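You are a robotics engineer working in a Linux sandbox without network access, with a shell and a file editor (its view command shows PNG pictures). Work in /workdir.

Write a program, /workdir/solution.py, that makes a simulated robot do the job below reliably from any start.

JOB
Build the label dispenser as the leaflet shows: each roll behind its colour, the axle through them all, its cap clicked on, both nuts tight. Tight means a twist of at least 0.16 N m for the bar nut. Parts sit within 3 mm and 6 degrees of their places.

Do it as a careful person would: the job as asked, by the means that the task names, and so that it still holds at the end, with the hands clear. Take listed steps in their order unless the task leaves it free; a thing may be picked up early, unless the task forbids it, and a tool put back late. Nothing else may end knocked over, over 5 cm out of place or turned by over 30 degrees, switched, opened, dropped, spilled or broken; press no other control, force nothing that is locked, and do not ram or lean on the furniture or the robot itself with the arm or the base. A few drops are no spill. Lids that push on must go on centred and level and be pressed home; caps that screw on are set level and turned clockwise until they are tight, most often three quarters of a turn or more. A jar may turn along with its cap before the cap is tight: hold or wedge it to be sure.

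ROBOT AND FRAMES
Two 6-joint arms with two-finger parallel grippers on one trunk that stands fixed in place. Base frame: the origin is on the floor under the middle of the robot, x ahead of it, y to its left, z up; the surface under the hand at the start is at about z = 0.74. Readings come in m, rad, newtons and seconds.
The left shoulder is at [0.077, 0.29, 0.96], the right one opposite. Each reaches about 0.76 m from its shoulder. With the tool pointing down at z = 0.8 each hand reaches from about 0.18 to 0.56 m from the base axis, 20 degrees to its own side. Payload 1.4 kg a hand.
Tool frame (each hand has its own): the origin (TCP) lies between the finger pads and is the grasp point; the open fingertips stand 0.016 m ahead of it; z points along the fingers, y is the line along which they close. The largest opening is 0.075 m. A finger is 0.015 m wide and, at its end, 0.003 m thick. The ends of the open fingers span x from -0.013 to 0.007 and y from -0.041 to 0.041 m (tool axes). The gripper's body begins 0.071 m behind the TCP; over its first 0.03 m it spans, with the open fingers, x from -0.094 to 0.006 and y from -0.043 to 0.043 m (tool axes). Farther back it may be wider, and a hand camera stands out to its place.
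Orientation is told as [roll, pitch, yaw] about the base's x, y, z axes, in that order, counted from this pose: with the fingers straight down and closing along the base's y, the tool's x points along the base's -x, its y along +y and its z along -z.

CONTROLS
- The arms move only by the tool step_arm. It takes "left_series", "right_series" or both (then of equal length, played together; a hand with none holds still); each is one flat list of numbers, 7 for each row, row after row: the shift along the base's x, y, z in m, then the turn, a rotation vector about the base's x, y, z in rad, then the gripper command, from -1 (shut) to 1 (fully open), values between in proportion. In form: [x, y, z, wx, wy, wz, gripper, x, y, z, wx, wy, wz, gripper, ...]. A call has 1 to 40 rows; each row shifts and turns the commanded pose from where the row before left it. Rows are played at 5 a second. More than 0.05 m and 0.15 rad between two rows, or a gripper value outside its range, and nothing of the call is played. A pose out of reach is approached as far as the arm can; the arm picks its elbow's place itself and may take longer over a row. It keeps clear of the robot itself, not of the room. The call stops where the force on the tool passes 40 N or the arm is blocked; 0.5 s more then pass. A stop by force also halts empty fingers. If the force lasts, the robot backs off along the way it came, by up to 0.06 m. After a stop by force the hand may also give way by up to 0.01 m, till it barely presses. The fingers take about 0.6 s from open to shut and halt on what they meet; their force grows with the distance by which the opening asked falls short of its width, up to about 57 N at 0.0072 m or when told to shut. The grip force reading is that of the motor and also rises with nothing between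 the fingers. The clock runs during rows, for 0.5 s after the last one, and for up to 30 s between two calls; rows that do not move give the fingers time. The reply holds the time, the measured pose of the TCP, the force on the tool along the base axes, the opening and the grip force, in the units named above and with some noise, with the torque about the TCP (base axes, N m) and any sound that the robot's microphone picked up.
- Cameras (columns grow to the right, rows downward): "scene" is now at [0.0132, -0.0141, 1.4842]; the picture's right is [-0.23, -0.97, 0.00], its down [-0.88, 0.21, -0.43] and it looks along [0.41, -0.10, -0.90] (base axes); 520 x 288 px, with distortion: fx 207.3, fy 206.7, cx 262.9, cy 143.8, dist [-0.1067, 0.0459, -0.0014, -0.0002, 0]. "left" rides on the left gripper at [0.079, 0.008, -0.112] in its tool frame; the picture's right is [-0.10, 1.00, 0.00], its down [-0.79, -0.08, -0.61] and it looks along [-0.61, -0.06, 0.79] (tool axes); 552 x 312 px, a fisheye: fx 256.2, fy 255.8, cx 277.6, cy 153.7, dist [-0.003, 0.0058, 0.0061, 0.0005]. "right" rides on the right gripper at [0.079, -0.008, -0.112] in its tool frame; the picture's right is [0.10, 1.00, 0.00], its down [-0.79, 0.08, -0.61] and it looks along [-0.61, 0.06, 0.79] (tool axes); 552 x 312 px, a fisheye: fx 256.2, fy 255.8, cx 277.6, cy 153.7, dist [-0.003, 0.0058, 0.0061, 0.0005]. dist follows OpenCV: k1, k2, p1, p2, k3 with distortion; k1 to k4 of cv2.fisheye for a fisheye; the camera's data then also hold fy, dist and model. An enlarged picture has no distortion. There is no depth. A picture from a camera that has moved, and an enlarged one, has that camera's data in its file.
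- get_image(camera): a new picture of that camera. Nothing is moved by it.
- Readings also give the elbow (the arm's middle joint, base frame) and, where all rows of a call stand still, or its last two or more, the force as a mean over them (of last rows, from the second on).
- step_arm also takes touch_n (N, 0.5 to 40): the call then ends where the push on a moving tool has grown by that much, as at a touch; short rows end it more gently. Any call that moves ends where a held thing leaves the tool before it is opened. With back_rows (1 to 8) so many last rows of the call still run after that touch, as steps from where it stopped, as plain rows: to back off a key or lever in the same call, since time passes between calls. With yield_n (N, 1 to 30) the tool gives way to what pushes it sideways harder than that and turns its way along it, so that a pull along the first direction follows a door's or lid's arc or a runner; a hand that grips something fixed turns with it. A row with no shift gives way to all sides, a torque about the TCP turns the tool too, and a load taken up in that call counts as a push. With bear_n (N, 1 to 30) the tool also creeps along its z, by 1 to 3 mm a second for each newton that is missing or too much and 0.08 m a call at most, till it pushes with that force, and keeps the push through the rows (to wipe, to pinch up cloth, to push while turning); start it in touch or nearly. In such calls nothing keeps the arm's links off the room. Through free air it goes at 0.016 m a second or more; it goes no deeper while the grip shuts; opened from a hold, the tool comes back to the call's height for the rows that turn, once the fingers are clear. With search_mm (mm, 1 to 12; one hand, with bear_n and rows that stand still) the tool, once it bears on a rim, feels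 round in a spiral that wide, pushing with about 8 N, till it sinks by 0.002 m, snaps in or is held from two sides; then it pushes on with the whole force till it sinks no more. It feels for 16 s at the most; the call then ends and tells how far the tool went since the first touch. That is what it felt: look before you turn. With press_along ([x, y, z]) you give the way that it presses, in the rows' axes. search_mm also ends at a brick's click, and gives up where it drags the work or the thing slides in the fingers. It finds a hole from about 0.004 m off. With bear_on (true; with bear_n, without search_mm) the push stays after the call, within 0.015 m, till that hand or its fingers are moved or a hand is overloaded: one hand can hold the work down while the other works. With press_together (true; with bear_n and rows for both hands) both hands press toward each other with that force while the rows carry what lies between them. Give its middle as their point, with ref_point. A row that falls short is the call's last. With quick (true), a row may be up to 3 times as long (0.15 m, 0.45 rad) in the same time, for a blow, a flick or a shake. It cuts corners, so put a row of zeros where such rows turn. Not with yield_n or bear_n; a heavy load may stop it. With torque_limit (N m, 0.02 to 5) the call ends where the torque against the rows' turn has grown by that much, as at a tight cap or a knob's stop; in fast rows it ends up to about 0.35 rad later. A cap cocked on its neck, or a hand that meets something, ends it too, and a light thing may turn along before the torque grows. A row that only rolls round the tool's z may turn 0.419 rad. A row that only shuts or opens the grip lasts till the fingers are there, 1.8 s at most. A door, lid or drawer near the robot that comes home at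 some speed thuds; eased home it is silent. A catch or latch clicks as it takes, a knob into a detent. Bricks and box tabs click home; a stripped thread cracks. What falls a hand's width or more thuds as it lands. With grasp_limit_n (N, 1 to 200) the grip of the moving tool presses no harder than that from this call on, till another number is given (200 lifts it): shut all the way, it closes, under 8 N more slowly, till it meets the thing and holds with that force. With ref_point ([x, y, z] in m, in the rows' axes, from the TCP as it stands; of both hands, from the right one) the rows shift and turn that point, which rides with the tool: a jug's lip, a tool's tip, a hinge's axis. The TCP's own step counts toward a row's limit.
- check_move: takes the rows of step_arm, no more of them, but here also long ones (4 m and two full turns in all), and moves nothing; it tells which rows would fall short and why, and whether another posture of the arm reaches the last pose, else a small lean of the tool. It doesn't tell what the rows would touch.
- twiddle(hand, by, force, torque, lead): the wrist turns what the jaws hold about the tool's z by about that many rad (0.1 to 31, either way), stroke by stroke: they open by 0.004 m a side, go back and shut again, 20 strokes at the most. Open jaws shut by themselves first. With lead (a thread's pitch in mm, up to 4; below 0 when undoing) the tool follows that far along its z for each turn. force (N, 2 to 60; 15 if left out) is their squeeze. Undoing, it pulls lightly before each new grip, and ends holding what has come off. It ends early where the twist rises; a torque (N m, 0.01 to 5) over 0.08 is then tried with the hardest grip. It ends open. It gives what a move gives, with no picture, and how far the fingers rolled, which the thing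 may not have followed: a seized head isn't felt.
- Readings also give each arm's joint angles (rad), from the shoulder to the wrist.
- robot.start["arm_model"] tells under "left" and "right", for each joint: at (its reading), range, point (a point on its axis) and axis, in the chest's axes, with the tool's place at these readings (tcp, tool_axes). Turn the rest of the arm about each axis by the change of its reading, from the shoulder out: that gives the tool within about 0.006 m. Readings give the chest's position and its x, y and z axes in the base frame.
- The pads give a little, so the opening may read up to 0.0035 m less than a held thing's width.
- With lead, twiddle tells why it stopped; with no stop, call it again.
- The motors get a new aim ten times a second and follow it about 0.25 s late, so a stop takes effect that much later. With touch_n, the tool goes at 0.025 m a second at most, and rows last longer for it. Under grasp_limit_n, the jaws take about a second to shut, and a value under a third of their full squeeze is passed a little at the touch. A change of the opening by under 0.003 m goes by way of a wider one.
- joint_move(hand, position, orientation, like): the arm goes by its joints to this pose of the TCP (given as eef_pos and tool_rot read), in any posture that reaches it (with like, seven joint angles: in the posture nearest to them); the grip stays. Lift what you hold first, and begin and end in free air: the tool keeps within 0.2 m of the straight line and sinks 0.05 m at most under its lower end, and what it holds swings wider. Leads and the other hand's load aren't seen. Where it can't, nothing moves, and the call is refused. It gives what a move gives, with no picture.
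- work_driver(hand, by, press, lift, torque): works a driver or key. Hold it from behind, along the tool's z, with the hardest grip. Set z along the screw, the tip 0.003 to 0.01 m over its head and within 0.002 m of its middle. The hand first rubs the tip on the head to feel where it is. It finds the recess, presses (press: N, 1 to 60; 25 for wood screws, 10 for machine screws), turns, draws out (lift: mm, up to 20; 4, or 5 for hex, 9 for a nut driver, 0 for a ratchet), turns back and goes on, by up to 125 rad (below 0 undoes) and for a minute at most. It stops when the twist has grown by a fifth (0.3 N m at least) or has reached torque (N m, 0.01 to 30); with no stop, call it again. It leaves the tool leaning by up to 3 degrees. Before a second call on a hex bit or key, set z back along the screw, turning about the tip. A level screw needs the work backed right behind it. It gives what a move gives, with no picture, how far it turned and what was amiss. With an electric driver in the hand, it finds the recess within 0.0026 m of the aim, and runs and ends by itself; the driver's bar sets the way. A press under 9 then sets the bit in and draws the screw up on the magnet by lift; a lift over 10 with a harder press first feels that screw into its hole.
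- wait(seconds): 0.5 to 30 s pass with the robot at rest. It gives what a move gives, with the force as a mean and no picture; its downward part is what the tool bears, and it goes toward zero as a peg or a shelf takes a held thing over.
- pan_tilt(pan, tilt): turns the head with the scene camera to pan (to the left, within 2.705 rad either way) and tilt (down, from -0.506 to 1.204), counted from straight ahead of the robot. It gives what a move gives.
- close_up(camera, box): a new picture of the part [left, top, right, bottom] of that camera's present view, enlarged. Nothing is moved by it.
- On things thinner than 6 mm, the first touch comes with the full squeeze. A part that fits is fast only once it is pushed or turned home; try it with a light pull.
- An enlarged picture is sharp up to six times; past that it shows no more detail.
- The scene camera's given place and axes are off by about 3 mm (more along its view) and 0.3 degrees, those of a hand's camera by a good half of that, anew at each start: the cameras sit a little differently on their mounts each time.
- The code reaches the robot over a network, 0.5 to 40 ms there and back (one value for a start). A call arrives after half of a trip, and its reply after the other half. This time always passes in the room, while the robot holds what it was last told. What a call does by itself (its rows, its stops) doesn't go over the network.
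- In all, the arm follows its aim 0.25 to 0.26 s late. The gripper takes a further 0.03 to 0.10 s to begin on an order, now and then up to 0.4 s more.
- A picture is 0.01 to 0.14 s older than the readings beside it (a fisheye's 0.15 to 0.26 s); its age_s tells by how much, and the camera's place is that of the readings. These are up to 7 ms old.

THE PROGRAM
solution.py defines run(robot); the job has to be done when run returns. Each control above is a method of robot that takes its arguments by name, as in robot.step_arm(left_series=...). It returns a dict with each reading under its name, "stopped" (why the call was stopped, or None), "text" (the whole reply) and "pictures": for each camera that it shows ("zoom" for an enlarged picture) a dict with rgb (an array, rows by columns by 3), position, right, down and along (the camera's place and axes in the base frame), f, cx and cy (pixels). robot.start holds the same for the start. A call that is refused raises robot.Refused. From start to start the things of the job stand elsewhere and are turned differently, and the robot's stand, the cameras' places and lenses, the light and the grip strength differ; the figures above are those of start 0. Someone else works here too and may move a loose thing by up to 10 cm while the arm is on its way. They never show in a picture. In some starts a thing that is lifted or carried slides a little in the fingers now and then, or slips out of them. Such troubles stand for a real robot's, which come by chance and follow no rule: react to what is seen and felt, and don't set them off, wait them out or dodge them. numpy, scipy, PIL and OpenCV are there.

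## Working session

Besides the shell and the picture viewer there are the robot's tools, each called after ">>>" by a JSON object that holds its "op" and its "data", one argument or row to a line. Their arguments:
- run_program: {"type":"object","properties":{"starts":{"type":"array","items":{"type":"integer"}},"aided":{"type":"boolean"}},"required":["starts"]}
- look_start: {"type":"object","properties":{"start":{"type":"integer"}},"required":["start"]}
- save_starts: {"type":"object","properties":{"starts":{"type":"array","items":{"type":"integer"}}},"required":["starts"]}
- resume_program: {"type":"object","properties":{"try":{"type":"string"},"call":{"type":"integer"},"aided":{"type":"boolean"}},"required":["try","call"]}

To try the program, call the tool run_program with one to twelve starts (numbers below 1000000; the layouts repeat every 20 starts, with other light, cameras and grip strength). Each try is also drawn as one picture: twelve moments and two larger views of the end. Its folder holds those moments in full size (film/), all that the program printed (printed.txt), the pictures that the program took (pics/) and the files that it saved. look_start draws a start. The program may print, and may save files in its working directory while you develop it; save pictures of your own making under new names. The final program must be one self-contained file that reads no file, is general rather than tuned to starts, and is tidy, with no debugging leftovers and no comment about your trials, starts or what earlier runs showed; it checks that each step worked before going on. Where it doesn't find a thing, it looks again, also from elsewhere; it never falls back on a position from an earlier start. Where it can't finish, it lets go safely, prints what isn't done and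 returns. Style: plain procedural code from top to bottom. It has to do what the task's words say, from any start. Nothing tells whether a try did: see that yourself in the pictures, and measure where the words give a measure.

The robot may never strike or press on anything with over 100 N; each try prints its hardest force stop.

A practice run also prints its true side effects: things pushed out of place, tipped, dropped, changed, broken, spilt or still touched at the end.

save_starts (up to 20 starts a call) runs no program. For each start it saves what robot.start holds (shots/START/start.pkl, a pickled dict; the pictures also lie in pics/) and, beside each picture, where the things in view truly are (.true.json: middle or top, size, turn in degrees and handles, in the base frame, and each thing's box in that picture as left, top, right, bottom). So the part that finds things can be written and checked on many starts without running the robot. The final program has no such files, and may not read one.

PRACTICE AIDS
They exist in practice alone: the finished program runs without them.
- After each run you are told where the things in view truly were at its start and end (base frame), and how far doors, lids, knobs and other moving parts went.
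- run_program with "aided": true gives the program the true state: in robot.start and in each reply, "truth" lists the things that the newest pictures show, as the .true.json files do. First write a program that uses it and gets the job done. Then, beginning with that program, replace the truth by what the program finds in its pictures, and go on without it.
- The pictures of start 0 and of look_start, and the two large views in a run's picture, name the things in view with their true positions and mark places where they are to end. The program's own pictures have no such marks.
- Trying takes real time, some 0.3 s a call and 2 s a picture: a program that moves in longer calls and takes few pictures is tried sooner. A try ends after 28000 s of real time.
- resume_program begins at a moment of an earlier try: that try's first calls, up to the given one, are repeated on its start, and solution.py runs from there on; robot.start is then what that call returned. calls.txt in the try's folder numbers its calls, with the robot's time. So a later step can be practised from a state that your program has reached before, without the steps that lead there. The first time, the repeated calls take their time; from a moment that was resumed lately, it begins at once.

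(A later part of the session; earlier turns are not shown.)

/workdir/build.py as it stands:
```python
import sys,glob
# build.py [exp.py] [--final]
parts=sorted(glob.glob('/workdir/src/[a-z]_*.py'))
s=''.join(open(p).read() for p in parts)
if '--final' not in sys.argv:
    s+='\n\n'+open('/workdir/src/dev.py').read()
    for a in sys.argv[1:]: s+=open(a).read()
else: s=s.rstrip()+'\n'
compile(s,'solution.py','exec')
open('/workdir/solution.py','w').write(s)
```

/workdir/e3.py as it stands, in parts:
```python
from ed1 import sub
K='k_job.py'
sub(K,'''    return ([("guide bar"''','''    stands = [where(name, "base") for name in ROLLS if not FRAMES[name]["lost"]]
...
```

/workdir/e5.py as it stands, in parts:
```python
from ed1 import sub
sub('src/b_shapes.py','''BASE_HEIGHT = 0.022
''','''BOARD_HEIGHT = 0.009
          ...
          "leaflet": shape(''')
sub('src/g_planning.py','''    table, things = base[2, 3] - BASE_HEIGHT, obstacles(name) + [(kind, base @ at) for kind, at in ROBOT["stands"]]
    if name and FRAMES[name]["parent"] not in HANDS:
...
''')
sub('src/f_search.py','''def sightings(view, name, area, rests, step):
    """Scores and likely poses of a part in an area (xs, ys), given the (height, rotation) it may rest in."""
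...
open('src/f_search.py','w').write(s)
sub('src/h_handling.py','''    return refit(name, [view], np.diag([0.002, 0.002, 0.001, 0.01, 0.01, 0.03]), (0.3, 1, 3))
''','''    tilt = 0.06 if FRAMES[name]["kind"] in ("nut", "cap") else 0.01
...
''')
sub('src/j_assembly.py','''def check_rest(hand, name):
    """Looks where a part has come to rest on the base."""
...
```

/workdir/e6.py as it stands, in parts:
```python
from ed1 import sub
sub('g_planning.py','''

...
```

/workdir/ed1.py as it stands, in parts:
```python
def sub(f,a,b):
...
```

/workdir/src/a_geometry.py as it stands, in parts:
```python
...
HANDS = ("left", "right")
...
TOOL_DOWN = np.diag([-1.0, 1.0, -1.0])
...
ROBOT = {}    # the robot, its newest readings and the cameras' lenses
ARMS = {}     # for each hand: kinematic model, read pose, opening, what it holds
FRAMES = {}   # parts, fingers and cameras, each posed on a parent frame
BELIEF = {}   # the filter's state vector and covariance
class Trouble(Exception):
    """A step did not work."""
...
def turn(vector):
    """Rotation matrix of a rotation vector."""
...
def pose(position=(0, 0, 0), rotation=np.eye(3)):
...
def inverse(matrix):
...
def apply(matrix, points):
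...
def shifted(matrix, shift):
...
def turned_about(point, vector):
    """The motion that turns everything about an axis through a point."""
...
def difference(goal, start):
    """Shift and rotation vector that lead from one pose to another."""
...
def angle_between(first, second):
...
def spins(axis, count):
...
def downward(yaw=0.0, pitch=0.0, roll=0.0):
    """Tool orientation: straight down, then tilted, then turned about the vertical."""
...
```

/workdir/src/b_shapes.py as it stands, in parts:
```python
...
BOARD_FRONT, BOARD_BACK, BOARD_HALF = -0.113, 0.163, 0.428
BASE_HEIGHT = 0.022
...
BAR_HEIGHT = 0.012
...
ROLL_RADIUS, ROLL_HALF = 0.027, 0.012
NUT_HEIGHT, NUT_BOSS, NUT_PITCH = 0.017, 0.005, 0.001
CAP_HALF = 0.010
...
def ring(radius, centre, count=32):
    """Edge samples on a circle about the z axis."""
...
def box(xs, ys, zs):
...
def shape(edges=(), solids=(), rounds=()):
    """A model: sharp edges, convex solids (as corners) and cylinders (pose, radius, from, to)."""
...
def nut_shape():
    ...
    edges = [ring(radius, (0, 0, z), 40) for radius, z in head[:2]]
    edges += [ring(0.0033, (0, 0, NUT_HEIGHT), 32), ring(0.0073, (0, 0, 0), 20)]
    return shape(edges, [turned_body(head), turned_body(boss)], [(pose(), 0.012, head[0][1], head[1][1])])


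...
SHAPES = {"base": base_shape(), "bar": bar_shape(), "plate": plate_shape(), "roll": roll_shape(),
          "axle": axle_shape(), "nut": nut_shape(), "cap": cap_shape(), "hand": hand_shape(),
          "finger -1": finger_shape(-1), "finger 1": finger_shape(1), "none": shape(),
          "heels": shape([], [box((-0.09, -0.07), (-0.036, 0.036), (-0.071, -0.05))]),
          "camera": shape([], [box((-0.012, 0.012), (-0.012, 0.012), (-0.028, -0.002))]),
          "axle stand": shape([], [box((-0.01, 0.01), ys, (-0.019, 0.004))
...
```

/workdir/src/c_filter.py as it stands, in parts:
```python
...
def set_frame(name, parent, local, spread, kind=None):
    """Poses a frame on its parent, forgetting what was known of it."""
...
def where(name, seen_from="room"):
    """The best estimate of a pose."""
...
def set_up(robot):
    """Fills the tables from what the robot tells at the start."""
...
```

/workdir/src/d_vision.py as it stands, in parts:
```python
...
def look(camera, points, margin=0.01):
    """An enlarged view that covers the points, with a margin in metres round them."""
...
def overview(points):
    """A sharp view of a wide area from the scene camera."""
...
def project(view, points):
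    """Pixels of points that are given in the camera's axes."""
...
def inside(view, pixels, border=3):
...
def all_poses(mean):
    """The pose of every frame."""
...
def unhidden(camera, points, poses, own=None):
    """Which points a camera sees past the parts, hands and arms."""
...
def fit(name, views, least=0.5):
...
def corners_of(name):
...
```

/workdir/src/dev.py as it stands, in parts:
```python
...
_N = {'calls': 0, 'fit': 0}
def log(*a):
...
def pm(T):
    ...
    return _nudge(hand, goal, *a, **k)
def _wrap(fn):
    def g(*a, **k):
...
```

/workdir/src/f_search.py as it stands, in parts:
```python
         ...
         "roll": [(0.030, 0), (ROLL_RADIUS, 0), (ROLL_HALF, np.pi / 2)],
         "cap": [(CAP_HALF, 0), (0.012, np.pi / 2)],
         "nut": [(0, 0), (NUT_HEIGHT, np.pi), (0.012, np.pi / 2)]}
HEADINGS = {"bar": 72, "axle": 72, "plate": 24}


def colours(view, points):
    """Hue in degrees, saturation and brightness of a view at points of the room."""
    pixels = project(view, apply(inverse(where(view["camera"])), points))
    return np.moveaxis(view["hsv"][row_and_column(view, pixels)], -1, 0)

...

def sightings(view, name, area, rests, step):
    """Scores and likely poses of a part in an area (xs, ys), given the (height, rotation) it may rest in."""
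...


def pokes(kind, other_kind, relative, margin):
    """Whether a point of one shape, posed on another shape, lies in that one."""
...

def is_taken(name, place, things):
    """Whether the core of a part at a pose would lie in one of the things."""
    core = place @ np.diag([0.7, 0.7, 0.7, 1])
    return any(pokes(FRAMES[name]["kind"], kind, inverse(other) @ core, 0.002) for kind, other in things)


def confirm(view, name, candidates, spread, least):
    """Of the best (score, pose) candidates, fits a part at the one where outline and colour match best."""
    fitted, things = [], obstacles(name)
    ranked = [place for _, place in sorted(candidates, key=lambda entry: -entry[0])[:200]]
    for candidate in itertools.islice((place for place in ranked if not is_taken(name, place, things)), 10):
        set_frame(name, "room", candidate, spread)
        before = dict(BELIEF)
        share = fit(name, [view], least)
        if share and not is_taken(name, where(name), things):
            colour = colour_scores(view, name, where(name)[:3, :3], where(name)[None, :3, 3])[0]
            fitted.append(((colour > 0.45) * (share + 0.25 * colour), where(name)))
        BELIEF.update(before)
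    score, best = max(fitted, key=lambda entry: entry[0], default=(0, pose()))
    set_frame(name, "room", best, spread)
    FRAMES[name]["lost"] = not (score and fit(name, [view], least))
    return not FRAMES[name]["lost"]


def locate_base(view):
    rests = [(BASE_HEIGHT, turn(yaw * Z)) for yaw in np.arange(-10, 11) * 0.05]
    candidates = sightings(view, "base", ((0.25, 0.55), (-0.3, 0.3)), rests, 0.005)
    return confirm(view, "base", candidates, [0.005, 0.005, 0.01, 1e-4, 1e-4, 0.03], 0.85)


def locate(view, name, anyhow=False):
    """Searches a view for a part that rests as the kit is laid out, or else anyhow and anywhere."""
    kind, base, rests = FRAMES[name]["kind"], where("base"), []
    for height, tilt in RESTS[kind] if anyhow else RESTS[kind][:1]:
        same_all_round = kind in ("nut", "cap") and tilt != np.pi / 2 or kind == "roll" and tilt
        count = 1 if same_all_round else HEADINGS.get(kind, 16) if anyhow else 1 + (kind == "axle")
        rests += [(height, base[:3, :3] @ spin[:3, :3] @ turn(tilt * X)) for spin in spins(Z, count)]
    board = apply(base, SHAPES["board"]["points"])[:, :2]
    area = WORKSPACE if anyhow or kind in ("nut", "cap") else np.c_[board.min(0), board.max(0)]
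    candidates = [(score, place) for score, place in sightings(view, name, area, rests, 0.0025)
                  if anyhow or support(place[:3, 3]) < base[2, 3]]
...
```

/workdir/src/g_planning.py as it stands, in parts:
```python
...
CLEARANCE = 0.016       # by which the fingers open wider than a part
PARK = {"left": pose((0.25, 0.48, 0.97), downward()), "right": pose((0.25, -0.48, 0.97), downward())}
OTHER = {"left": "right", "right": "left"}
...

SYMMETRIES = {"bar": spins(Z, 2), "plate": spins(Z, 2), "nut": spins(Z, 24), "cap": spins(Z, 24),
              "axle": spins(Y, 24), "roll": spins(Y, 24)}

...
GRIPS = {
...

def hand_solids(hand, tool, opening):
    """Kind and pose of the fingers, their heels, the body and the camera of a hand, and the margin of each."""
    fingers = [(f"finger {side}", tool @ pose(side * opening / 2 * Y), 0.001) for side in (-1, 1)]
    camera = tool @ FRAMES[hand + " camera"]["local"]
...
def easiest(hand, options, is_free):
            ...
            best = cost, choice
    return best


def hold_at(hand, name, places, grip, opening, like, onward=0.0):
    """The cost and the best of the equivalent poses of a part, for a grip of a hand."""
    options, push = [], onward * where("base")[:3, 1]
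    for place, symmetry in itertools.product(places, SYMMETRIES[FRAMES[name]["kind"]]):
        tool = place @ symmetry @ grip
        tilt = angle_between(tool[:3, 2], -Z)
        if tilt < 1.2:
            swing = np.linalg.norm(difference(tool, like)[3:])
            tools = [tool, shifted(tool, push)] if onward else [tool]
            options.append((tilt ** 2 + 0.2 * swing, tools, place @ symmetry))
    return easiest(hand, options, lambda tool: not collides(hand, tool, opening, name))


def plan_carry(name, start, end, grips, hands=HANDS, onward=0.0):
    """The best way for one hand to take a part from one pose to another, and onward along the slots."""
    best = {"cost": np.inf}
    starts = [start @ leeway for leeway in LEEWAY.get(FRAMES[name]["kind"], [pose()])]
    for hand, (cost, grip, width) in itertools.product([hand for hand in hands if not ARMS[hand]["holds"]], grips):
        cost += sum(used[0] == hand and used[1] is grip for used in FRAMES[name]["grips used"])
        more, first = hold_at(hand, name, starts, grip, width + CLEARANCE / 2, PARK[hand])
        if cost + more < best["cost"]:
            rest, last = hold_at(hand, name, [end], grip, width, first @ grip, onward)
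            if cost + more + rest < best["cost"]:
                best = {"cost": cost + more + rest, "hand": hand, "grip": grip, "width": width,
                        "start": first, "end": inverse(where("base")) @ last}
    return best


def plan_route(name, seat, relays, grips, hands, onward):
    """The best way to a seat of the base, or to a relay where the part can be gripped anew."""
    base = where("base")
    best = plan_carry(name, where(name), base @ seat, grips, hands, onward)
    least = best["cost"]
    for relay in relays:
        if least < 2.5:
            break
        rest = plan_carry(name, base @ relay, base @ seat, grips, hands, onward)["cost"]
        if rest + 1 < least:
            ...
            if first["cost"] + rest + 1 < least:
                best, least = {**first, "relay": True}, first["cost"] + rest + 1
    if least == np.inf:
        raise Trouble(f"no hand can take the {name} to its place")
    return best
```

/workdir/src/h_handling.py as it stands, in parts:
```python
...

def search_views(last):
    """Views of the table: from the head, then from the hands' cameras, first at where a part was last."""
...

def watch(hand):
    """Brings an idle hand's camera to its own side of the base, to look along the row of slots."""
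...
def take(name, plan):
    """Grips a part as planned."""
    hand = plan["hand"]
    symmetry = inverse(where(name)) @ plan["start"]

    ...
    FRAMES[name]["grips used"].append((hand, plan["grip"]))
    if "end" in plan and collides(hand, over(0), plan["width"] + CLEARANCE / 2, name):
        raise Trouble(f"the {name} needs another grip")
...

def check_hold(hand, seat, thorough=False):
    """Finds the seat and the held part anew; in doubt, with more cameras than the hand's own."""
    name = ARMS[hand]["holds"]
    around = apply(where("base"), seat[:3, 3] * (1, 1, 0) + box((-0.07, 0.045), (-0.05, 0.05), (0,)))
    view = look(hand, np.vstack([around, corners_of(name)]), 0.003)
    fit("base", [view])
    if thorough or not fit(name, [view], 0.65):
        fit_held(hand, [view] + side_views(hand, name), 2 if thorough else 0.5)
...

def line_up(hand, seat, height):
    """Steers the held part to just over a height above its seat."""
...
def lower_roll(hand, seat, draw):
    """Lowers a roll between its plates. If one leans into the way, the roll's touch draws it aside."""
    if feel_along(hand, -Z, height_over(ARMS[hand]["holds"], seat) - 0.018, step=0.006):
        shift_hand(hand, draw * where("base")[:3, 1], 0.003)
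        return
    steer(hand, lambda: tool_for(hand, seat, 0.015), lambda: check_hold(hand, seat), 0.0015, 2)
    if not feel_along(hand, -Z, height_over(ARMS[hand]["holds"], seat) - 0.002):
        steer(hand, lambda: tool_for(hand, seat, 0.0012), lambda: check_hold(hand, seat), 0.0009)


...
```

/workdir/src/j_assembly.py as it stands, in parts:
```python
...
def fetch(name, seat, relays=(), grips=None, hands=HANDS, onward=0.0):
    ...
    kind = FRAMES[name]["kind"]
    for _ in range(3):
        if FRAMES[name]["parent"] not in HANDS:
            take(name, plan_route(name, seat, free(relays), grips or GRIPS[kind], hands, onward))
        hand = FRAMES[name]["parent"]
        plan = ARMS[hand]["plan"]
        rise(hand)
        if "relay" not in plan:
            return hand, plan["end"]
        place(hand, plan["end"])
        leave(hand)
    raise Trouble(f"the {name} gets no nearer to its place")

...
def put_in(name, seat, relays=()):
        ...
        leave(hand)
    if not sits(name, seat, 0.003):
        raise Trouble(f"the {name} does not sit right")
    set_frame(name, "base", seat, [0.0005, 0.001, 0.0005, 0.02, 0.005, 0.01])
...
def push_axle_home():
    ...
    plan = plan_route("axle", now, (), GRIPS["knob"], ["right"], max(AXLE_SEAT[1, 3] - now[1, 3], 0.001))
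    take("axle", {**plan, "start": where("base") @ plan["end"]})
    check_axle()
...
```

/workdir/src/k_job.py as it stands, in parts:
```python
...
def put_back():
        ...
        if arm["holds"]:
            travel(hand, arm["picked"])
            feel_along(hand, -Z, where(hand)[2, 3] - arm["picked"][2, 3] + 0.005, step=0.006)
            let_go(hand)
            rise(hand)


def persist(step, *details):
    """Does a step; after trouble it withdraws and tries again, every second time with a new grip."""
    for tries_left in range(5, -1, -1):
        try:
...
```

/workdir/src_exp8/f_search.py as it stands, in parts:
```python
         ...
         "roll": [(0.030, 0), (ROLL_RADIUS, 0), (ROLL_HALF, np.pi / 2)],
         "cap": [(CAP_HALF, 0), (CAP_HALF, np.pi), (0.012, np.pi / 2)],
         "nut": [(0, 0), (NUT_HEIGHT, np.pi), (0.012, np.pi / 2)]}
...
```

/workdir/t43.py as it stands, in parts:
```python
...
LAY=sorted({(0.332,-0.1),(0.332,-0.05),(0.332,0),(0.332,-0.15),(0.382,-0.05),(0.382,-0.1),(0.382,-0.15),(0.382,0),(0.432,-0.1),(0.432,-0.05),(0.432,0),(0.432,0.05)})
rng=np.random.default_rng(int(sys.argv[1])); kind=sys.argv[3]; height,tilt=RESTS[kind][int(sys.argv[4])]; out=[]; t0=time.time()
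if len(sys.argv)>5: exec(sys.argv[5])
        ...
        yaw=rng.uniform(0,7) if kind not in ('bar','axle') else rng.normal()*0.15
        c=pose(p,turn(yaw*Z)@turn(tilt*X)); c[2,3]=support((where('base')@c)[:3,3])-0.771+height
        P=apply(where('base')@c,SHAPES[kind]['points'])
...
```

```bash
cd /workdir && cat ed1.py && cat > e7.py <<'E'
from ed1 import sub
F='src/f_search.py'
s=open(F).read()
a=s.index('def sightings(')
b=s.index('def pokes(')
s=s[:a]+'''def sightings(views, name, area, rests, step):
    """Scores and likely poses of a part in an area (xs, ys), given the (height, rotation) it may rest in."""
    grid = np.stack(np.meshgrid(*[np.arange(*limits, step) for limits in area], 0), -1)
    ground = grid.reshape(-1, 3)
    ground[:, 2] = TABLE_HEIGHT if name == "base" else support(ground)
    robot = {other: place for other, place in all_poses(BELIEF["mean"]).items()
             if other.startswith(HANDS) or "camera" in other}
    clear = np.all([inside(view, project(view, apply(inverse(robot[view["camera"]]), ground))) for view in views], 0)
    clear[clear] = in_blocks(lambda block: unhidden(views[0]["camera"], block, robot), ground[clear])
    found = []
    for height, rotation in rests:
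        places, scores = ground + height * Z, np.zeros(len(ground))
        for view in views:
            colour = in_blocks(lambda block: colour_scores(view, name, rotation, block), places[clear])
            scores[clear] += 0.25 * colour / len(views)
        likely = scores > 0.08
        if likely.any():
            scores[likely] += np.mean([outline_scores(view, name, rotation, places[likely], 0.7 * step)
                                       for view in views], 0)
            peaks = scores == cv2.dilate(scores.reshape(grid.shape[:2]), np.ones((7, 7))).ravel()
            found += [(scores[k], pose(places[k], rotation)) for k in np.flatnonzero(peaks & (scores > 0.5))]
    return found


'''+s[b:]
a=s.index('def is_taken(')
s=s[:a]+'''def is_taken(name, place, things):
    """Whether the core of a part at a pose would lie in one of the things."""
    kind = FRAMES[name]["kind"]
    core = place @ pose(0.3 * SHAPES[kind]["points"].mean(0), 0.7 * np.eye(3))
    return any(pokes(kind, other_kind, inverse(other) @ core, 0.001) for other_kind, other in things)


def confirm(views, name, candidates, spread, least, seats=()):
    """Of some seats and the best (score, pose) candidates, fits a part where outline and colour match best."""
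    fitted, things = [], obstacles(name)
    ranked = [place for _, place in sorted(candidates, key=lambda entry: -entry[0])[:200]]
    ranked = itertools.islice((place for place in ranked if not is_taken(name, place, things)), 10 * len(views))
    for candidate, others in [(seat, []) for seat in seats] + [(place, things) for place in ranked]:
        set_frame(name, "room", candidate, spread)
        before = dict(BELIEF)
        share = fit(name, views, least)
        if share and not is_taken(name, where(name), others):
            colour = max(colour_scores(view, name, where(name)[:3, :3], where(name)[None, :3, 3])[0] for view in views)
            fitted.append(((colour > 0.45) * (share + 0.25 * colour), where(name)))
        BELIEF.update(before)
    score, best = max(fitted, key=lambda entry: entry[0], default=(0, where(name)))
    set_frame(name, "room", best, spread)
    FRAMES[name]["lost"] = not (score and fit(name, views, least))
    return not FRAMES[name]["lost"]


def locate_base(view):
    rests = [(BASE_HEIGHT, turn(yaw * Z)) for yaw in np.arange(-10, 11) * 0.05]
    candidates = sightings([view], "base", ((0.25, 0.55), (-0.3, 0.3)), rests, 0.005)
    return confirm([view], "base", candidates, [0.005, 0.005, 0.01, 1e-4, 1e-4, 0.03], 0.85)


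def level_rests(kind, anyhow):
    """Heights and rotations in which a part rests on level ground: as the kit is laid out, or else anyhow."""
    rests = []
    for height, tilt in RESTS[kind] if anyhow else RESTS[kind][:1]:
        same_all_round = kind in ("nut", "cap") and tilt in (0, np.pi) or kind == "roll" and tilt
        count = 1 if same_all_round else HEADINGS.get(kind, 16) if anyhow else 1 + (kind == "axle")
        rests += [(height, where("base")[:3, :3] @ spin[:3, :3] @ turn(tilt * X)) for spin in spins(Z, count)]
    return rests


def locate(view, name, anyhow=False):
    """Searches a wide view for a part that rests as the kit is laid out, or else anyhow and anywhere."""
    kind, base = FRAMES[name]["kind"], where("base")
    board = apply(base, SHAPES["board"]["points"])[:, :2]
    area = WORKSPACE if anyhow or kind in ("nut", "cap") else np.c_[board.min(0), board.max(0)]
    candidates = [(score, place) for score, place in sightings([view], name, area, level_rests(kind, anyhow), 0.0025)
                  if anyhow or support(place[:3, 3]) < base[2, 3]]
    return confirm([view], name, candidates, [0.003, 0.003, 0.002, 0.01, 0.01, 0.08 if anyhow else 0.01], 0.5)


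def locate_near(views, name, near, seats):
    """Searches close views for a part at some seats, or round a pose however it may have tumbled there."""
    kind = FRAMES[name]["kind"]
    rests = level_rests(kind, True)
    for tumble in ROBOT["random"].normal(size=(120, 3)) * TUMBLES[kind]:
        rotation = near[:3, :3] @ turn(tumble)
        rests += [(raised - (SHAPES[kind]["points"] @ rotation[2]).min(), rotation)
                  for raised in np.arange(6) * 0.0035]
    candidates = sightings(views, name, near[:2, 3:] + (-SEARCH_RADIUS, SEARCH_RADIUS), rests, 0.003)
    spread = np.r_[[0.003] * 3, np.clip(np.array(TUMBLES[kind]) / 3, 0.03, 0.15)]
    return confirm(views, name, candidates, spread, 0.55, seats)
'''
s=s.replace('''HEADINGS = {"bar": 72, "axle": 72, "plate": 24}
''','''HEADINGS = {"bar": 72, "axle": 72, "plate": 24}

# By how much a part that drops is likely to tumble about its own axes, and how far it may get.
TUMBLES = {"bar": (0.04, 0.9, 0.08), "axle": (0.04, 0, 0.08), "plate": (0.4, 0.1, 0.2), "roll": (0.5, 0, 0.5),
           "nut": (1.3, 1.3, 0), "cap": (1.3, 1.3, 0)}
SEARCH_RADIUS = 0.05
''')
s=s.replace('''"nut": [(0, 0), (NUT_HEIGHT, np.pi), (0.012, np.pi / 2)]}''','''"nut": [(0, 0), (NUT_HEIGHT, np.pi), (0.012, np.pi / 2), (0.0055, 0.86)]}''')
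s=s.replace('''"cap": [(CAP_HALF, 0), (0.012, np.pi / 2)],''','''"cap": [(CAP_HALF, 0), (CAP_HALF, np.pi), (0.012, np.pi / 2)],''')
open(F,'w').write(s)

F='src/h_handling.py'
s=open(F).read()
a=s.index('def search_views(')
b=s.index('def watch(')
s=s[:a]+'''def bring_camera(spot, distance, heading, slope):
    """Takes the camera of the nearest empty hand to where it sees a spot; tells the hand."""
    hand = min(HANDS, key=lambda hand: abs(spot[1] - PARK[hand][1, 3]) + 2 * bool(ARMS[hand]["holds"]))
    travel(hand, viewpoint(hand, spot, distance, heading, slope))
    observe_base(hand)
    return hand


def wide_views():
    """Views of the table: from the head, then from the hands' cameras."""
    park()
    yield overview(box(*WORKSPACE, (TABLE_HEIGHT, TABLE_HEIGHT + 0.075)))
    for y, heading in itertools.product((0.3, 0, -0.3), (0.8, -0.8)):
        spot = apply(where("base"), (0.05, y, 0))
        yield look(bring_camera(spot, 0.3, heading, 1.2), spot + box((-0.17, 0.17), (-0.17, 0.17), (0,)), 0)


def inspect(name, near, seats):
    """Searches for a part round a pose, in two close views from different sides."""
    spot, views = np.r_[near[:2, 3], support(near[:3, 3]) + 0.02], []
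    around = apply(pose(spot, near[:3, :3]), SHAPES[FRAMES[name]["kind"]]["points"])
    for heading in ROBOT["random"].uniform(-0.3, 0.3) + np.array([-0.8, 0.8]):
        hand = bring_camera(spot, 0.2 + 0.4 * np.ptp(around, axis=0).max(), heading, 1.1)
        view = {**look(hand, around, 0.8 * SEARCH_RADIUS), "camera": f"camera of view {len(views)}"}
        set_frame(view["camera"], "base", where(hand + " camera", "base"), [0.0007] * 3 + [0.002] * 3)
        views.append(view)
    park()
    return locate_near(views, name, near, [where("base") @ seat for seat in seats])


def find(name, seats=()):
    """Searches for a lost part where it was and at the seats that it might have dropped into, then all over."""
    last = where(name)
    FRAMES[name]["lost"] = True
    if inspect(name, last, seats):
        return
    for view in wide_views():
        if locate(view, name, anyhow=True) and inspect(name, where(name), seats):
            return
    set_frame(name, "room", last, np.zeros(6))
    FRAMES[name]["lost"] = True
    raise Trouble(f"the {name} is nowhere to be seen")


'''+s[b:]
open(F,'w').write(s)
sub('src/b_shapes.py','''edges += [ring(0.0033, (0, 0, NUT_HEIGHT), 32), ring(0.0073, (0, 0, 0), 20)]''','''edges += [ring(0.0033, (0, 0, NUT_HEIGHT), 32), ring(0.0033, (0, 0, 0), 20), ring(0.0073, (0, 0, 0), 20)]''')
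E
python e7.py && cat rp.py | head -30; grep -n "fit2[2-6][0-9] nut" runs/028_start107/log.txt | awk '{print $2,$5}' | tr '\n' ' '
```

```text
def sub(f,a,b):
    p='/workdir/src/'+f.removeprefix('src/'); s=open(p).read()
    assert s.count(a)==1,(f,s.count(a),a[:60])
    open(p,'w').write(s.replace(a,b))
# replay of dumped fits:  rp.py run cols scale fitno...
exec(open('/workdir/off.py').read())
def replay(run,n):
    name,a,vs,arms,frames,mean,used,cov=pickle.load(open(f'/workdir/runs/{run}/dump/f{n}.pkl','rb'))
    ARMS.clear(); ARMS.update(arms); FRAMES.clear(); FRAMES.update(frames)
    C=np.zeros((len(mean),len(mean))); C[np.ix_(used,used)]=cov
    BELIEF.update(mean=mean,cov=C); ROBOT['random']=np.random.default_rng(0)
    views=[asview({**v,'rgb':cv2.imread(f"/workdir/runs/{run}/dump/v{v['id']}.png")[...,::-1].copy()}) for v in vs]
    return name,views,a
if __name__=='__main__' and len(sys.argv)>4 and sys.argv[0].endswith('rp.py'):
    ims=[];labs=[]
    for spec in sys.argv[4:]:
        run,n=(spec.split('/') if '/' in spec else (sys.argv[1],spec))
        name,views,a=replay(run,int(n))
        b=where(name); s=fit(name,views,0.0)
        print(n,name,round(s,2),FRAMES[name].get('match'),mm(difference(where(name),b)))
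        for v in views:
            base=(np.clip((v['rgb'][...,::-1]/255.)**0.6,0,1)*255).astype(np.uint8)
            if os.environ.get('MAT'): base[v['mat']]=base[v['mat']]//2+np.array([100,0,100],np.uint8)
            im,_=draw(v,name,np.ascontiguousarray(base)); ims.append(im); labs.append(f'{n} {s:.2f}')
    mont(ims,int(sys.argv[2]),'/workdir/tmp/m.png',float(sys.argv[3]),labs)
fit220 ['s'] fit221 ['s'] fit222 ['s'] fit223 ['s'] fit224 ['s'] fit225 ['s'] fit226 ['s'] fit227 ['l'] fit228 ['l'] fit229 ['l'] fit230 ['l'] fit231 ['l'] fit232 ['l'] fit233 ['l'] fit234 ['l'] fit235 ['l'] fit236 ['l'] fit237 ['l'] fit238 ['l'] fit239 ['r'] fit240 ['r'] fit241 ['r'] fit242 ['r'] fit243 ['r'] fit244 ['l'] fit245 ['l'] fit246 ['l'] fit247 ['l'] fit248 ['l'] fit249 ['l'] fit250 ['l'] fit251 ['l'] fit252 ['l'] fit253 ['l'] fit254 ['l'] fit255 ['l'] fit256 ['l'] fit257 ['l'] fit258 ['l'] fit259 ['l'] fit260 ['r'] fit261 ['r'] fit262 ['r'] fit263 ['r'] fit264 ['r'] fit265 ['r'] fit266 ['r'] fit267 ['r'] fit268 ['r'] fit269 ['r'] 
```

```bash
cd /workdir; grep -n "def inspect\|def find\|def wide_views\|def locate_near\|def level_rests\|def bring_camera" src/*.py; python build.py && python lint.py
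```

```text
src/f_search.py:188:def level_rests(kind, anyhow):
src/f_search.py:208:def locate_near(views, name, near, seats):
src/h_handling.py:131:def bring_camera(spot, distance, heading, slope):
src/h_handling.py:139:def wide_views():
src/h_handling.py:148:def inspect(name, near, seats):
src/h_handling.py:161:def find(name, seats=()):
UNUSED pm
```

```bash
cd /workdir && cat > e8.py <<'E'
from ed1 import sub
sub('g_planning.py','''SYMMETRIES = {"bar": spins(Z, 2), "plate": spins(Z, 2), "nut": spins(Z, 24), "cap": spins(Z, 24),
              "axle": spins(Y, 24), "roll": spins(Y, 24)}''','''SYMMETRIES = {"bar": [spin @ flip for spin in spins(Z, 2) for flip in spins(Y, 2)], "plate": spins(Z, 2),
              "nut": spins(Z, 24), "cap": spins(Z, 24), "axle": spins(Y, 24), "roll": spins(Y, 24)}''')
sub('g_planning.py','''

def hand_solids(''','''

def grips_all_round(middle, depths, width, yaw=0.0):
    """Grips across a round part from every pitch, with the fingertips at some depths past its middle."""
    rotations = [downward(yaw, pitch) for pitch in np.arange(-15, 16) * 0.2]
    return [(index, tip_at(middle * Z + depth * rotation[:, 2], rotation), width)
            for index, depth in enumerate(depths) for rotation in rotations]


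def grips_on_faces(middle, depth, width):
    """Grips on the top and the underside of a part that lies on its side."""
    return [(1, tip_at(middle * Z + depth * X, downward(np.pi / 2, 0, roll)), width) for roll in (-np.pi / 2, np.pi / 2)]


# Grips on a part that has fallen over, and the ways in which a hand may lean to set it upright.
RESCUE_GRIPS = {"nut": grips_all_round(0.011, (0.004, 0.0015), 0.024) + grips_on_faces(0.0085, 0.002, NUT_HEIGHT),
                "cap": grips_all_round(0, (0.004, 0.0015), 0.024) + grips_on_faces(0, 0.002, 2 * CAP_HALF),
                "roll": grips_all_round(0, (0.004,), 2 * ROLL_RADIUS, np.pi / 2),
                "bar": GRIPS["bar"] + grips_on_faces(0, 0.002, BAR_HEIGHT)}
LEANS = [downward(0, pitch) for pitch in np.arange(-6, 5) * 0.13] + [downward(0, 0, roll) for roll in (-0.85, 0.85)]


def hand_solids(''')
s=open('src/g_planning.py').read()
a=s.index('    if least == np.inf:')
s=s[:a]+'''    return best


def tilt_of(name, rotation):
    """By how much a part that is turned this way leans from upright."""
    return min(angle_between(rotation @ symmetry[:3, 2], Z) for symmetry in SYMMETRIES[FRAMES[name]["kind"]])


def open_spots(name):
    """The few nearest spots of the board that have room for a part and the fingers round it."""
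    kind, now, base = FRAMES[name]["kind"], where(name), where("base")
    things = obstacles(name) + [(other, base @ at) for other, at in ROBOT["stands"]]
    grid = apply(base, box(np.arange(BOARD_FRONT + 0.03, BOARD_BACK - 0.02, 0.02),
                           np.arange(0.03 - BOARD_HALF, BOARD_HALF - 0.02, 0.02), (-BASE_HEIGHT,)))
    spots = []
    for spot in sorted(grid, key=lambda spot: np.linalg.norm(spot - now[:3, 3])):
        place = pose(spot, now[:3, :3])
        if (len(spots) < 5 and all(np.linalg.norm(spot - other) > 0.05 for other in spots)
                and not any(pokes(kind, other, inverse(at) @ place, 0.025) for other, at in things)):
            spots.append(spot)
    return spots


def plan_turn(name):
    """The best way to set a part that has fallen down on an open spot, as nearly upright as the hand can."""
    kind, best = FRAMES[name]["kind"], {"cost": np.inf}
    spots = open_spots(name)
    for hand, (cost, grip, width) in itertools.product(HANDS, RESCUE_GRIPS.get(kind, [])):
        rotations = [lean @ grip[:3, :3].T for lean in LEANS]
        costs = [cost + 4 * max(tilt_of(name, rotation), 0.2) for rotation in rotations]
        if ARMS[hand]["holds"] or min(costs) > best["cost"]:
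            continue
        more, first = hold_at(hand, name, [where(name)], grip, width + CLEARANCE / 2, PARK[hand])
        options = []
        for (worth, rotation), spot, spin in itertools.product(zip(costs, rotations), spots, spins(Z, 12)):
            end = pose(spot - (SHAPES[kind]["points"] @ rotation[2]).min() * Z, spin[:3, :3] @ rotation)
            if worth + more < best["cost"]:
                effort = np.linalg.norm(difference(end, first) * (2, 2, 2, 0.1, 0.1, 0.1))
                options.append((worth + more + effort, [end @ grip], end))
        total, end = easiest(hand, options, lambda tool: not collides(hand, tool, width + CLEARANCE, name))
        if total < best["cost"]:
            best = {"cost": total, "hand": hand, "grip": grip, "width": width, "start": first, "spot": end}
    return best
'''
open('src/g_planning.py','w').write(s)
sub('h_handling.py','''    hand = plan["hand"]
    symmetry =''','''    if "hand" not in plan:
        raise Trouble(f"no hand can take the {name} to its place")
    hand = plan["hand"]
    symmetry =''')
sub('h_handling.py','''def line_up(''','''def set_down(hand, goal):
    """Takes what a hand holds to a tool pose, feeling for the ground there, and lets go of it."""
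    travel(hand, goal)
    move(hand, shifted(goal, 0.025 * Z), 0.015)
    feel_along(hand, -Z, 0.035, 0.003, 0.003)
    let_go(hand, CLEARANCE)
    rise(hand)


def line_up(''')
sub('k_job.py','''            travel(hand, arm["picked"])
            feel_along(hand, -Z, where(hand)[2, 3] - arm["picked"][2, 3] + 0.005, step=0.006)
            let_go(hand)
            rise(hand)
''','''            set_down(hand, arm["picked"])
''')
sub('j_assembly.py','''    for _ in range(3):
        if FRAMES[name]["parent"] not in HANDS:
            take(name, plan_route(name, seat, free(relays), grips or GRIPS[kind], hands, onward))
        hand = FRAMES[name]["parent"]
        plan = ARMS[hand]["plan"]
        rise(hand)
        if "relay" not in plan:
            return hand, plan["end"]
        place(hand, plan["end"])
        leave(hand)
''','''    for _ in range(6):
        if FRAMES[name]["parent"] not in HANDS:
            plan = plan_route(name, seat, free(relays), grips or GRIPS[kind], hands, onward)
            take(name, plan if "hand" in plan else plan_turn(name))
        hand = FRAMES[name]["parent"]
        plan = ARMS[hand]["plan"]
        rise(hand)
        if "spot" in plan:
            set_down(hand, plan["spot"] @ where(hand, name))
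            find(name)
        elif "relay" in plan:
            place(hand, plan["end"])
            leave(hand)
        else:
            return hand, plan["end"]
''')
sub('j_assembly.py','''    take("axle", {**plan, "start": where("base") @ plan["end"]})''','''    take("axle", plan)''')
sub('h_handling.py','''    if "end" in plan and collides(''','''    if "cost" in plan and collides(''')
sub('h_handling.py','''def check_hold(hand, seat, thorough=False):
    """Finds the seat and the held part anew; in doubt, with more cameras than the hand's own."""
    name = ARMS[hand]["holds"]
    around = apply(where("base"), seat[:3, 3] * (1, 1, 0) + box((-0.07, 0.045), (-0.05, 0.05), (0,)))
    view = look(hand, np.vstack([around, corners_of(name)]), 0.003)
    fit("base", [view])
''','''def check_seat(hand, seat):
    """Finds the base anew from a hand that holds a part over a seat; returns the view."""
    around = apply(where("base"), seat[:3, 3] * (1, 1, 0) + box((-0.07, 0.045), (-0.05, 0.05), (0,)))
    view = look(hand, np.vstack([around, corners_of(ARMS[hand]["holds"])]), 0.003)
    fit("base", [view])
    return view


def check_hold(hand, seat, thorough=False):
    """Finds the seat and the held part anew; in doubt, with more cameras than the hand's own."""
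    name, view = ARMS[hand]["holds"], check_seat(hand, seat)
''')
sub('h_handling.py','''    steer(hand, lambda: tool_for(hand, seat, 0.015), lambda: check_hold(hand, seat), 0.0015, 2)
    if not feel_along(hand, -Z, height_over(ARMS[hand]["holds"], seat) - 0.002):
        steer(hand, lambda: tool_for(hand, seat, 0.0012), lambda: check_hold(hand, seat), 0.0009)
''','''    steer(hand, lambda: tool_for(hand, seat, 0.015), lambda: check_hold(hand, seat), 0.0015, 2)
    if not feel_along(hand, -Z, height_over(name, seat) - 0.002):
        steer(hand, lambda: tool_for(hand, seat, 0.0012), lambda: fit(name, [check_seat(hand, seat)], 0.65), 0.0009)
''')
sub('h_handling.py','''    if feel_along(hand, -Z, height_over(ARMS[hand]["holds"], seat) - 0.018, step=0.006):''','''    name = ARMS[hand]["holds"]
    if feel_along(hand, -Z, height_over(name, seat) - 0.018, step=0.006):''')
sub('j_assembly.py','''    if not sits(name, seat, 0.003):
        raise Trouble(f"the {name} does not sit right")''','''    if not sits(name, seat, 0.0025 if name in ROLLS else 0.003):
        raise Trouble(f"the {name} does not sit right")''')
E
python e8.py; grep -n -B3 -A6 '"knob"\]' src/j_assembly.py; grep -n "plan_route" src/dev.py | cut -c1-120
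```

```text
232-        start_axle()
233-    set_frame("axle", "base", pose((0, axle_at(), AXLE_HEIGHT)), [0.001, 0.002, 0.001, 0.01, 0, 0.01])
234-    now = where("axle", "base")
235:    plan = plan_route("axle", now, (), GRIPS["knob"], ["right"], max(AXLE_SEAT[1, 3] - now[1, 3], 0.001))
236-    take("axle", plan)
237-    check_axle()
238-    if not feed_axle(AXLE_SEAT[1, 3] + AXLE_PLAY / 2):
239-        raise Trouble("the axle does not slide home")
240-
241-
104:        if fn.__name__ == 'plan_route': log('   plan', r['hand'], round(r['cost'], 2), 'relay' in r, 'from', pm(r['s
108:for _f in ('plan_route', 'take', 'feed_axle', 'place', 'feel_along', 'steer', 'leave', 'put_in', 'screw_on', 'watch'
```

```bash
cd /workdir && cat > e9.py <<'E'
from ed1 import sub
sub('h_handling.py','''    if "hand" not in plan:
        raise Trouble(f"no hand can take the {name} to its place")
''','')
sub('h_handling.py','''    move(hand, shifted(goal, 0.025 * Z), 0.015)
    feel_along(hand, -Z, 0.035, 0.003, 0.003)
''','''    feel_along(hand, -Z, where(hand)[2, 3] - goal[2, 3] + 0.008, 0.004, 0.005)
''')
sub('g_planning.py','''                best, least = {**first, "relay": True}, first["cost"] + rest + 1
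    return best
''','''                best, least = {**first, "relay": True}, first["cost"] + rest + 1
    return best if least < np.inf else None
''')
sub('g_planning.py','''"start": first, "spot": end}
    return best
''','''"start": first, "spot": end}
    if best["cost"] == np.inf:
        raise Trouble(f"no hand can take the {name} to its place")
    return best
''')
sub('g_planning.py','''    """The best way to a seat of the base, or to a relay where the part can be gripped anew."""''','''    """The best way to a seat of the base or to a relay where the part can be gripped anew, or None."""''')
sub('j_assembly.py','''            plan = plan_route(name, seat, free(relays), grips or GRIPS[kind], hands, onward)
            take(name, plan if "hand" in plan else plan_turn(name))
''','''            take(name, plan_route(name, seat, free(relays), grips or GRIPS[kind], hands, onward) or plan_turn(name))
''')
sub('j_assembly.py','''    take("axle", plan)
''','''    if not plan:
        raise Trouble("the right hand cannot get at the axle's knob")
    take("axle", {**plan, "start": where("base") @ plan["end"]})
''')
sub('dev.py','''        if fn.__name__ == 'plan_route': log(''','''        if fn.__name__ == 'plan_turn': log('   turn', r['hand'], round(r['cost'], 2), r['width'], 'tilt', round(np.degrees(tilt_of(a[0], where(a[0])[:3, :3]))), '->', round(np.degrees(tilt_of(a[0], r['spot'][:3, :3]))), 'from', pm(r['start'] @ r['grip'] @ pose(rotation=TOOL_DOWN)), 'to', pm(r['spot'] @ r['grip'] @ pose(rotation=TOOL_DOWN)), round(_time.time() - t, 1))
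        if fn.__name__ == 'inspect': log('   INSPECT', a[0], r, pm(where(a[0], 'base')), 'tilt', round(np.degrees(tilt_of(a[0], where(a[0])[:3, :3]))), FRAMES[a[0]].get('match'), 'fit', _N['fit'], round(_time.time() - t, 1))
        if fn.__name__ == 'plan_route' and r: log(''')
sub('dev.py',"for _f in ('plan_route', ","for _f in ('plan_turn', 'inspect', 'set_down', 'plan_route', ")
sub('dev.py',"def _wrap(fn):",'''_locate_near = locate_near
def locate_near(views, name, near, seats):
    _N['near'] = _N.get('near', 0) + 1
    _pickle.dump(([{k: v[k] for k in ('rgb', 'f', 'centre', 'camera')} for v in views], name, near, seats, {k: v for k, v in ROBOT.items() if k != 'robot'}, ARMS, FRAMES, BELIEF), open(f"near{_N['near']}.pkl", 'wb'))
    return _locate_near(views, name, near, seats)
def _wrap(fn):''')
E
python e9.py; python - <<'E'
import re
s=open('/workdir/t43.py').read()
s=s.replace("""        for _ in range(3):
            p=plan_route(name,seat,free(relays),*kw)
""","""        for _ in range(6):
            p=plan_route(name,seat,free(relays),*kw)
            if not p:
                p=plan_turn(name); e=p['spot']; t=tilt_of(name,e[:3,:3]); s+=f"T{p['hand'][0]}{np.degrees(t):.0f}>"
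                rest=min(RESTS[kind],key=lambda r:abs((tilt_of(name,turn(r[1]*X)))-t))
                if kind=='roll': axis=e[:3,1]; R=turn(np.arctan2(-axis[0],axis[1])*Z)@turn((0 if t<0.4 else np.pi/2)*X); h=0.027 if t<0.4 else 0.012
                elif kind=='bar': axis=e[:3,1]; R=turn(np.arctan2(-axis[0],axis[1])*Z)@turn((0 if t<0.8 else np.pi/2)*Y); h=0.006 if t<0.8 else 0.008
                else: axis=e[:3,2]; R=turn(np.arctan2(axis[0],-axis[1])*Z)@turn(rest[1]*X); h=rest[0]
                set_frame(name,'room',pose((*e[:2,3],0.749+h),R),np.zeros(6)); continue
""")
s=s.replace("c=pose(p,turn(yaw*Z)@turn(tilt*X))","c=pose(p,turn(yaw*Z)@turn(tilt*(Y if kind=='bar' else X)))").replace("height,tilt=RESTS[kind][int(sys.argv[4])]","height,tilt=(RESTS[kind]+[(0.008,np.pi/2)])[int(sys.argv[4])]")
open('/workdir/t43.py','w').write(s)
E
export OMP_NUM_THREADS=1; (timeout 500 python t43.py 1 12 nut 2 & timeout 500 python t43.py 1 12 nut 1; wait)
```

```text
nut 2 0 of 12 Tl24>l2>r0 Tl47>r0 Tl24>l0 Tl36>l3>r0 Tl39>l3>l0 Tl47>l2>l0 Tl36>l3>r0 Tl90>Tl36>l3>l0 Tl36>l3>l0 Tl36>Tl24>l2>l0 Tl36>l3>l0 Tl39>l3>r0 117s
nut 1 1 of 12 Tl104>Tl24>l2>r0 Tl104>Tl24>l1>r0 Tl104>Tl24>l0 Tl104>Tl24>l1>r0 Tl127>Tr47>Tr36>Tr36>Tr36>Tr36>LOOP Tl127>Tl24>l0 Tl104>Tl24>l1>r0 Tl127>Tl47>l3>l0 Tl104>Tl36>l3>r0 Tl127>Tl36>l3>l0 Tl127>Tl24>l0 Tl127>Tl24>l0 221s
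```

```bash
cd /workdir && sed -i 's/^                rest=min(RESTS/                if os.environ.get("V"): print(it,round(p["cost"],2),p["width"],"rel",pm(p["grip"]@pose(rotation=TOOL_DOWN)),"from",pm(p["start"]@p["grip"]@pose(rotation=TOOL_DOWN)),"to",pm(e@p["grip"]@pose(rotation=TOOL_DOWN)))\n&/' t43.py; export OMP_NUM_THREADS=1; (V=1 timeout 500 python t43.py 1 5 nut 1 & timeout 500 python t43.py 2 12 bar 2; timeout 300 python t43.py 2 12 bar 1; wait)
```

```text
bar 2 12 of 12 Tr90>Tr90>Tr90>Tr90>Tr90>Tr90>LOOP FAIL(-82,57,1) FAIL(51,2,360) FAIL(122,-35,4) Tr90>FAIL(115,3,7) Tl90>Tl90>Tl90>Tl90>Tl90>Tl90>LOOP Tr90>FAIL(125,16,5) FAIL(128,-18,356) FAIL(141,-8,6) FAIL(55,-46,356) FAIL(116,-57,358) FAIL(52,108,0) 29s
bar 1 4 of 12 r0 FAIL(-82,57,1) FAIL(51,2,360) r1 r0 FAIL(-85,49,358) r1 l1 FAIL(52,7,359) r3 r3 l3 22s
0 9.04 0.024 rel [  -7.27    0.     -1.08    0.   -148.97    0.  ] from [383.12 201.22 767.08 -18.73  27.12  67.48] to [449.37 192.64 771.69  23.35 -40.45  56.81]
0 2.22 0.024 rel [-10.81   0.    15.2    0.   -68.75   0.  ] from [454.18 206.57 771.44 -24.39  11.34  56.17] to [447.16 188.82 770.27  23.35 -40.45  56.81]
1 9.16 0.024 rel [  -7.27    0.     -1.08    0.   -148.97    0.  ] from [407.03 138.38 767.08 -20.91  26.13  75.32] to [429.37 162.64 771.69  23.35 -40.45  56.81]
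1 2.26 0.024 rel [-10.81   0.    15.2    0.   -68.75   0.  ] from [434.18 176.57 771.44 -24.39  11.34  56.17] to [467.16 198.82 770.27  23.35 -40.45  56.81]
2 9.02 0.024 rel [  -7.27    0.     -1.08    0.   -148.97    0.  ] from [391.88 239.74 767.08 -19.31  26.87  69.55] to [449.37 232.64 771.69  23.35 -40.45  56.81]
2 2.22 0.024 rel [-10.81   0.    15.2    0.   -68.75   0.  ] from [454.18 246.57 771.44 -24.39  11.34  56.17] to [447.16 228.82 770.27  23.35 -40.45  56.81]
3 9.04 0.024 rel [  -7.27    0.     -1.08    0.   -148.97    0.  ] from [398.26 235.11 767.08 -21.99  25.59  79.21] to [429.37 262.64 771.69  23.35 -40.45  56.81]
3 2.22 0.024 rel [-10.81   0.    15.2    0.   -68.75   0.  ] from [434.18 276.57 771.44 -24.39  11.34  56.17] to [427.16 258.82 770.27  23.35 -40.45  56.81]
4 9.49 0.024 rel [  -1.64    0.     -0.48    0.   -171.89    0.  ] from [445.84  42.58 766.48  -4.87   7.12  68.61] to [499.3   -8.52 769.67 -23.35 -40.45 -56.81]
4 3.89 0.024 rel [-11.6    0.    10.66   0.   -91.67   0.  ] from [501.73 -18.73 772.2   12.73  -9.36 -59.86] to [518.9  -67.94 770.09 -11.69 -43.64 -28.45]
4 3.0 0.024 rel [-11.43   0.    12.97   0.   -80.21   0.  ] from [519.8  -71.88 771.33   5.34 -33.47 -22.65] to [517.47 -67.12 770.44 -11.69 -43.64 -28.45]
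4 3.0 0.024 rel [-11.43   0.    12.97   0.   -80.21   0.  ] from [519.8  -71.88 771.33   5.34 -33.47 -22.65] to [517.47 -67.12 770.44 -11.69 -43.64 -28.45]
4 3.0 0.024 rel [-11.43   0.    12.97   0.   -80.21   0.  ] from [519.8  -71.88 771.33   5.34 -33.47 -22.65] to [517.47 -67.12 770.44 -11.69 -43.64 -28.45]
4 3.0 0.024 rel [-11.43   0.    12.97   0.   -80.21   0.  ] from [519.8  -71.88 771.33   5.34 -33.47 -22.65] to [517.47 -67.12 770.44 -11.69 -43.64 -28.45]
nut 1 1 of 5 Tl104>Tl24>l2>r0 Tl104>Tl24>l1>r0 Tl104>Tl24>l0 Tl104>Tl24>l1>r0 Tl127>Tr47>Tr36>Tr36>Tr36>Tr36>LOOP 104s
```

```bash
cd /workdir && python - <<'E'
from ed1 import sub
sub('g_planning.py','''    """The few nearest spots of the board that have room for a part and the fingers round it."""''','''    """A few spots of the board, near a part and within easy reach, that have room for it and the fingers."""''')
sub('g_planning.py','''key=lambda spot: np.linalg.norm(spot - now[:3, 3])):''','''key=lambda spot: np.hypot(spot[0] - EASY_REACH, (spot[1] - now[1, 3]) / 2)):''')
sub('g_planning.py','''PARK = {''','''EASY_REACH = 0.35       # how far ahead the hands work best
PARK = {''')
E
cat > exp14.py <<'E'


RNG = np.random.default_rng()
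def truth_of(name):
    key = {'bar': 'guide bar', 'cap': 'axle cap', 'axle': 'axle'}.get(name, name[:-2])
    T = [t for t in ROBOT['robot'].get_image(camera='scene')['truth'] if key in t['name']]
    if not T or FRAMES[name]['kind'] == 'nut': return None
    t = min(T, key=lambda t: np.linalg.norm(np.array(t['centre']) - where(name)[:3, 3]))
    return {k: t[k] for k in t if k not in ('box', 'handles', 'size', 'name')}
def drop(name, hand, goal=None, wobble=0.04):
    """hold at ~62 mm over the pick place (or goal) and open"""
    tool = ARMS[hand]['picked'] if goal is None else goal
    part = tool @ where(name, hand)
    tool = turned_about(part[:3, 3], RNG.normal(size=3) * wobble) @ shifted(tool, RNG.normal(size=3) * 0.0015 + RNG.uniform(0.05, 0.07) * Z)
    if goal is not None: travel(hand, tool)
    move(hand, tool, 0.015)
    release(hand, 'room'); FRAMES[name]['lost'] = True
    set_opening(hand, ARMS[hand]['width'] + 0.008)
    log('DROP', name, pm(where(name, 'base')))
    rise(hand)
def grab(name, seat, relays=(), grips=None, hands=HANDS):
    if FRAMES[name]['lost']:
        find(name, free([seat, *relays]))
        log('FOUND', name, pm(where(name)), truth_of(name))
    return fetch(name, seat, relays, grips, hands)
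def run(robot):
    set_up(robot)
    survey()
    try:
        for _ in range(5):
            hand, end = _persist(grab, 'bar', BAR_SEAT)
            drop('bar', hand, wobble=np.array([0.02, 0.04, 0.01])[[1, 0, 2]])
        _persist(put_in, 'bar', BAR_SEAT)
    except Trouble as t:
        print('BAR FAILED', t); return
    stud = STUDS['left']; relays = [shifted(stud, (y - stud[1, 3]) * Y) for y in (0, 0.04, -0.04, 0.08, -0.08)]
    for name in nearest_first(NUTS):
        home = where(name)
        try:
            for k in range(4):
                hand, end = _persist(grab, name, shifted(stud, NUT_START * Z), relays, GRIPS['nut'][:1], ['left'])
                log('HELD', name)
                at = where('base') @ relays[0] if k % 2 == 0 else home
                at = pose(at[:3, 3] + RNG.normal(size=3) * (0.003, 0.01, 0), downward(0.5 * RNG.normal()) @ TOOL_DOWN)
                if k < 3: drop(name, hand, at @ where(hand, name), 0.15 if k % 2 == 0 else 0.45)
            set_down(hand, pose(home[:3, 3], where(name)[:3, :3]) @ where(hand, name))
        except Trouble as t:
            print('NUT FAILED', name, t); withdraw(); put_back(); FRAMES[name]['lost'] = True
    for name, slot in zip(nearest_first(END_PLATES), (SLOTS[6], SLOTS[0])):
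        try:
            hand, end = _persist(grab, name, slot, SLOTS)
            drop(name, hand, wobble=0.02)
            _persist(grab, name, slot, SLOTS)
            _persist(put_in, name, slot, SLOTS)
        except Trouble as t:
            print('PLATE FAILED', name, t); withdraw(); put_back()
    stand_down()
E
sed -i 's/^    for tries_left in range(5, -1, -1):/&/' src/k_job.py; python build.py exp14.py && python lint.py
```

```text
UNUSED pm
LONG 1140 121
```

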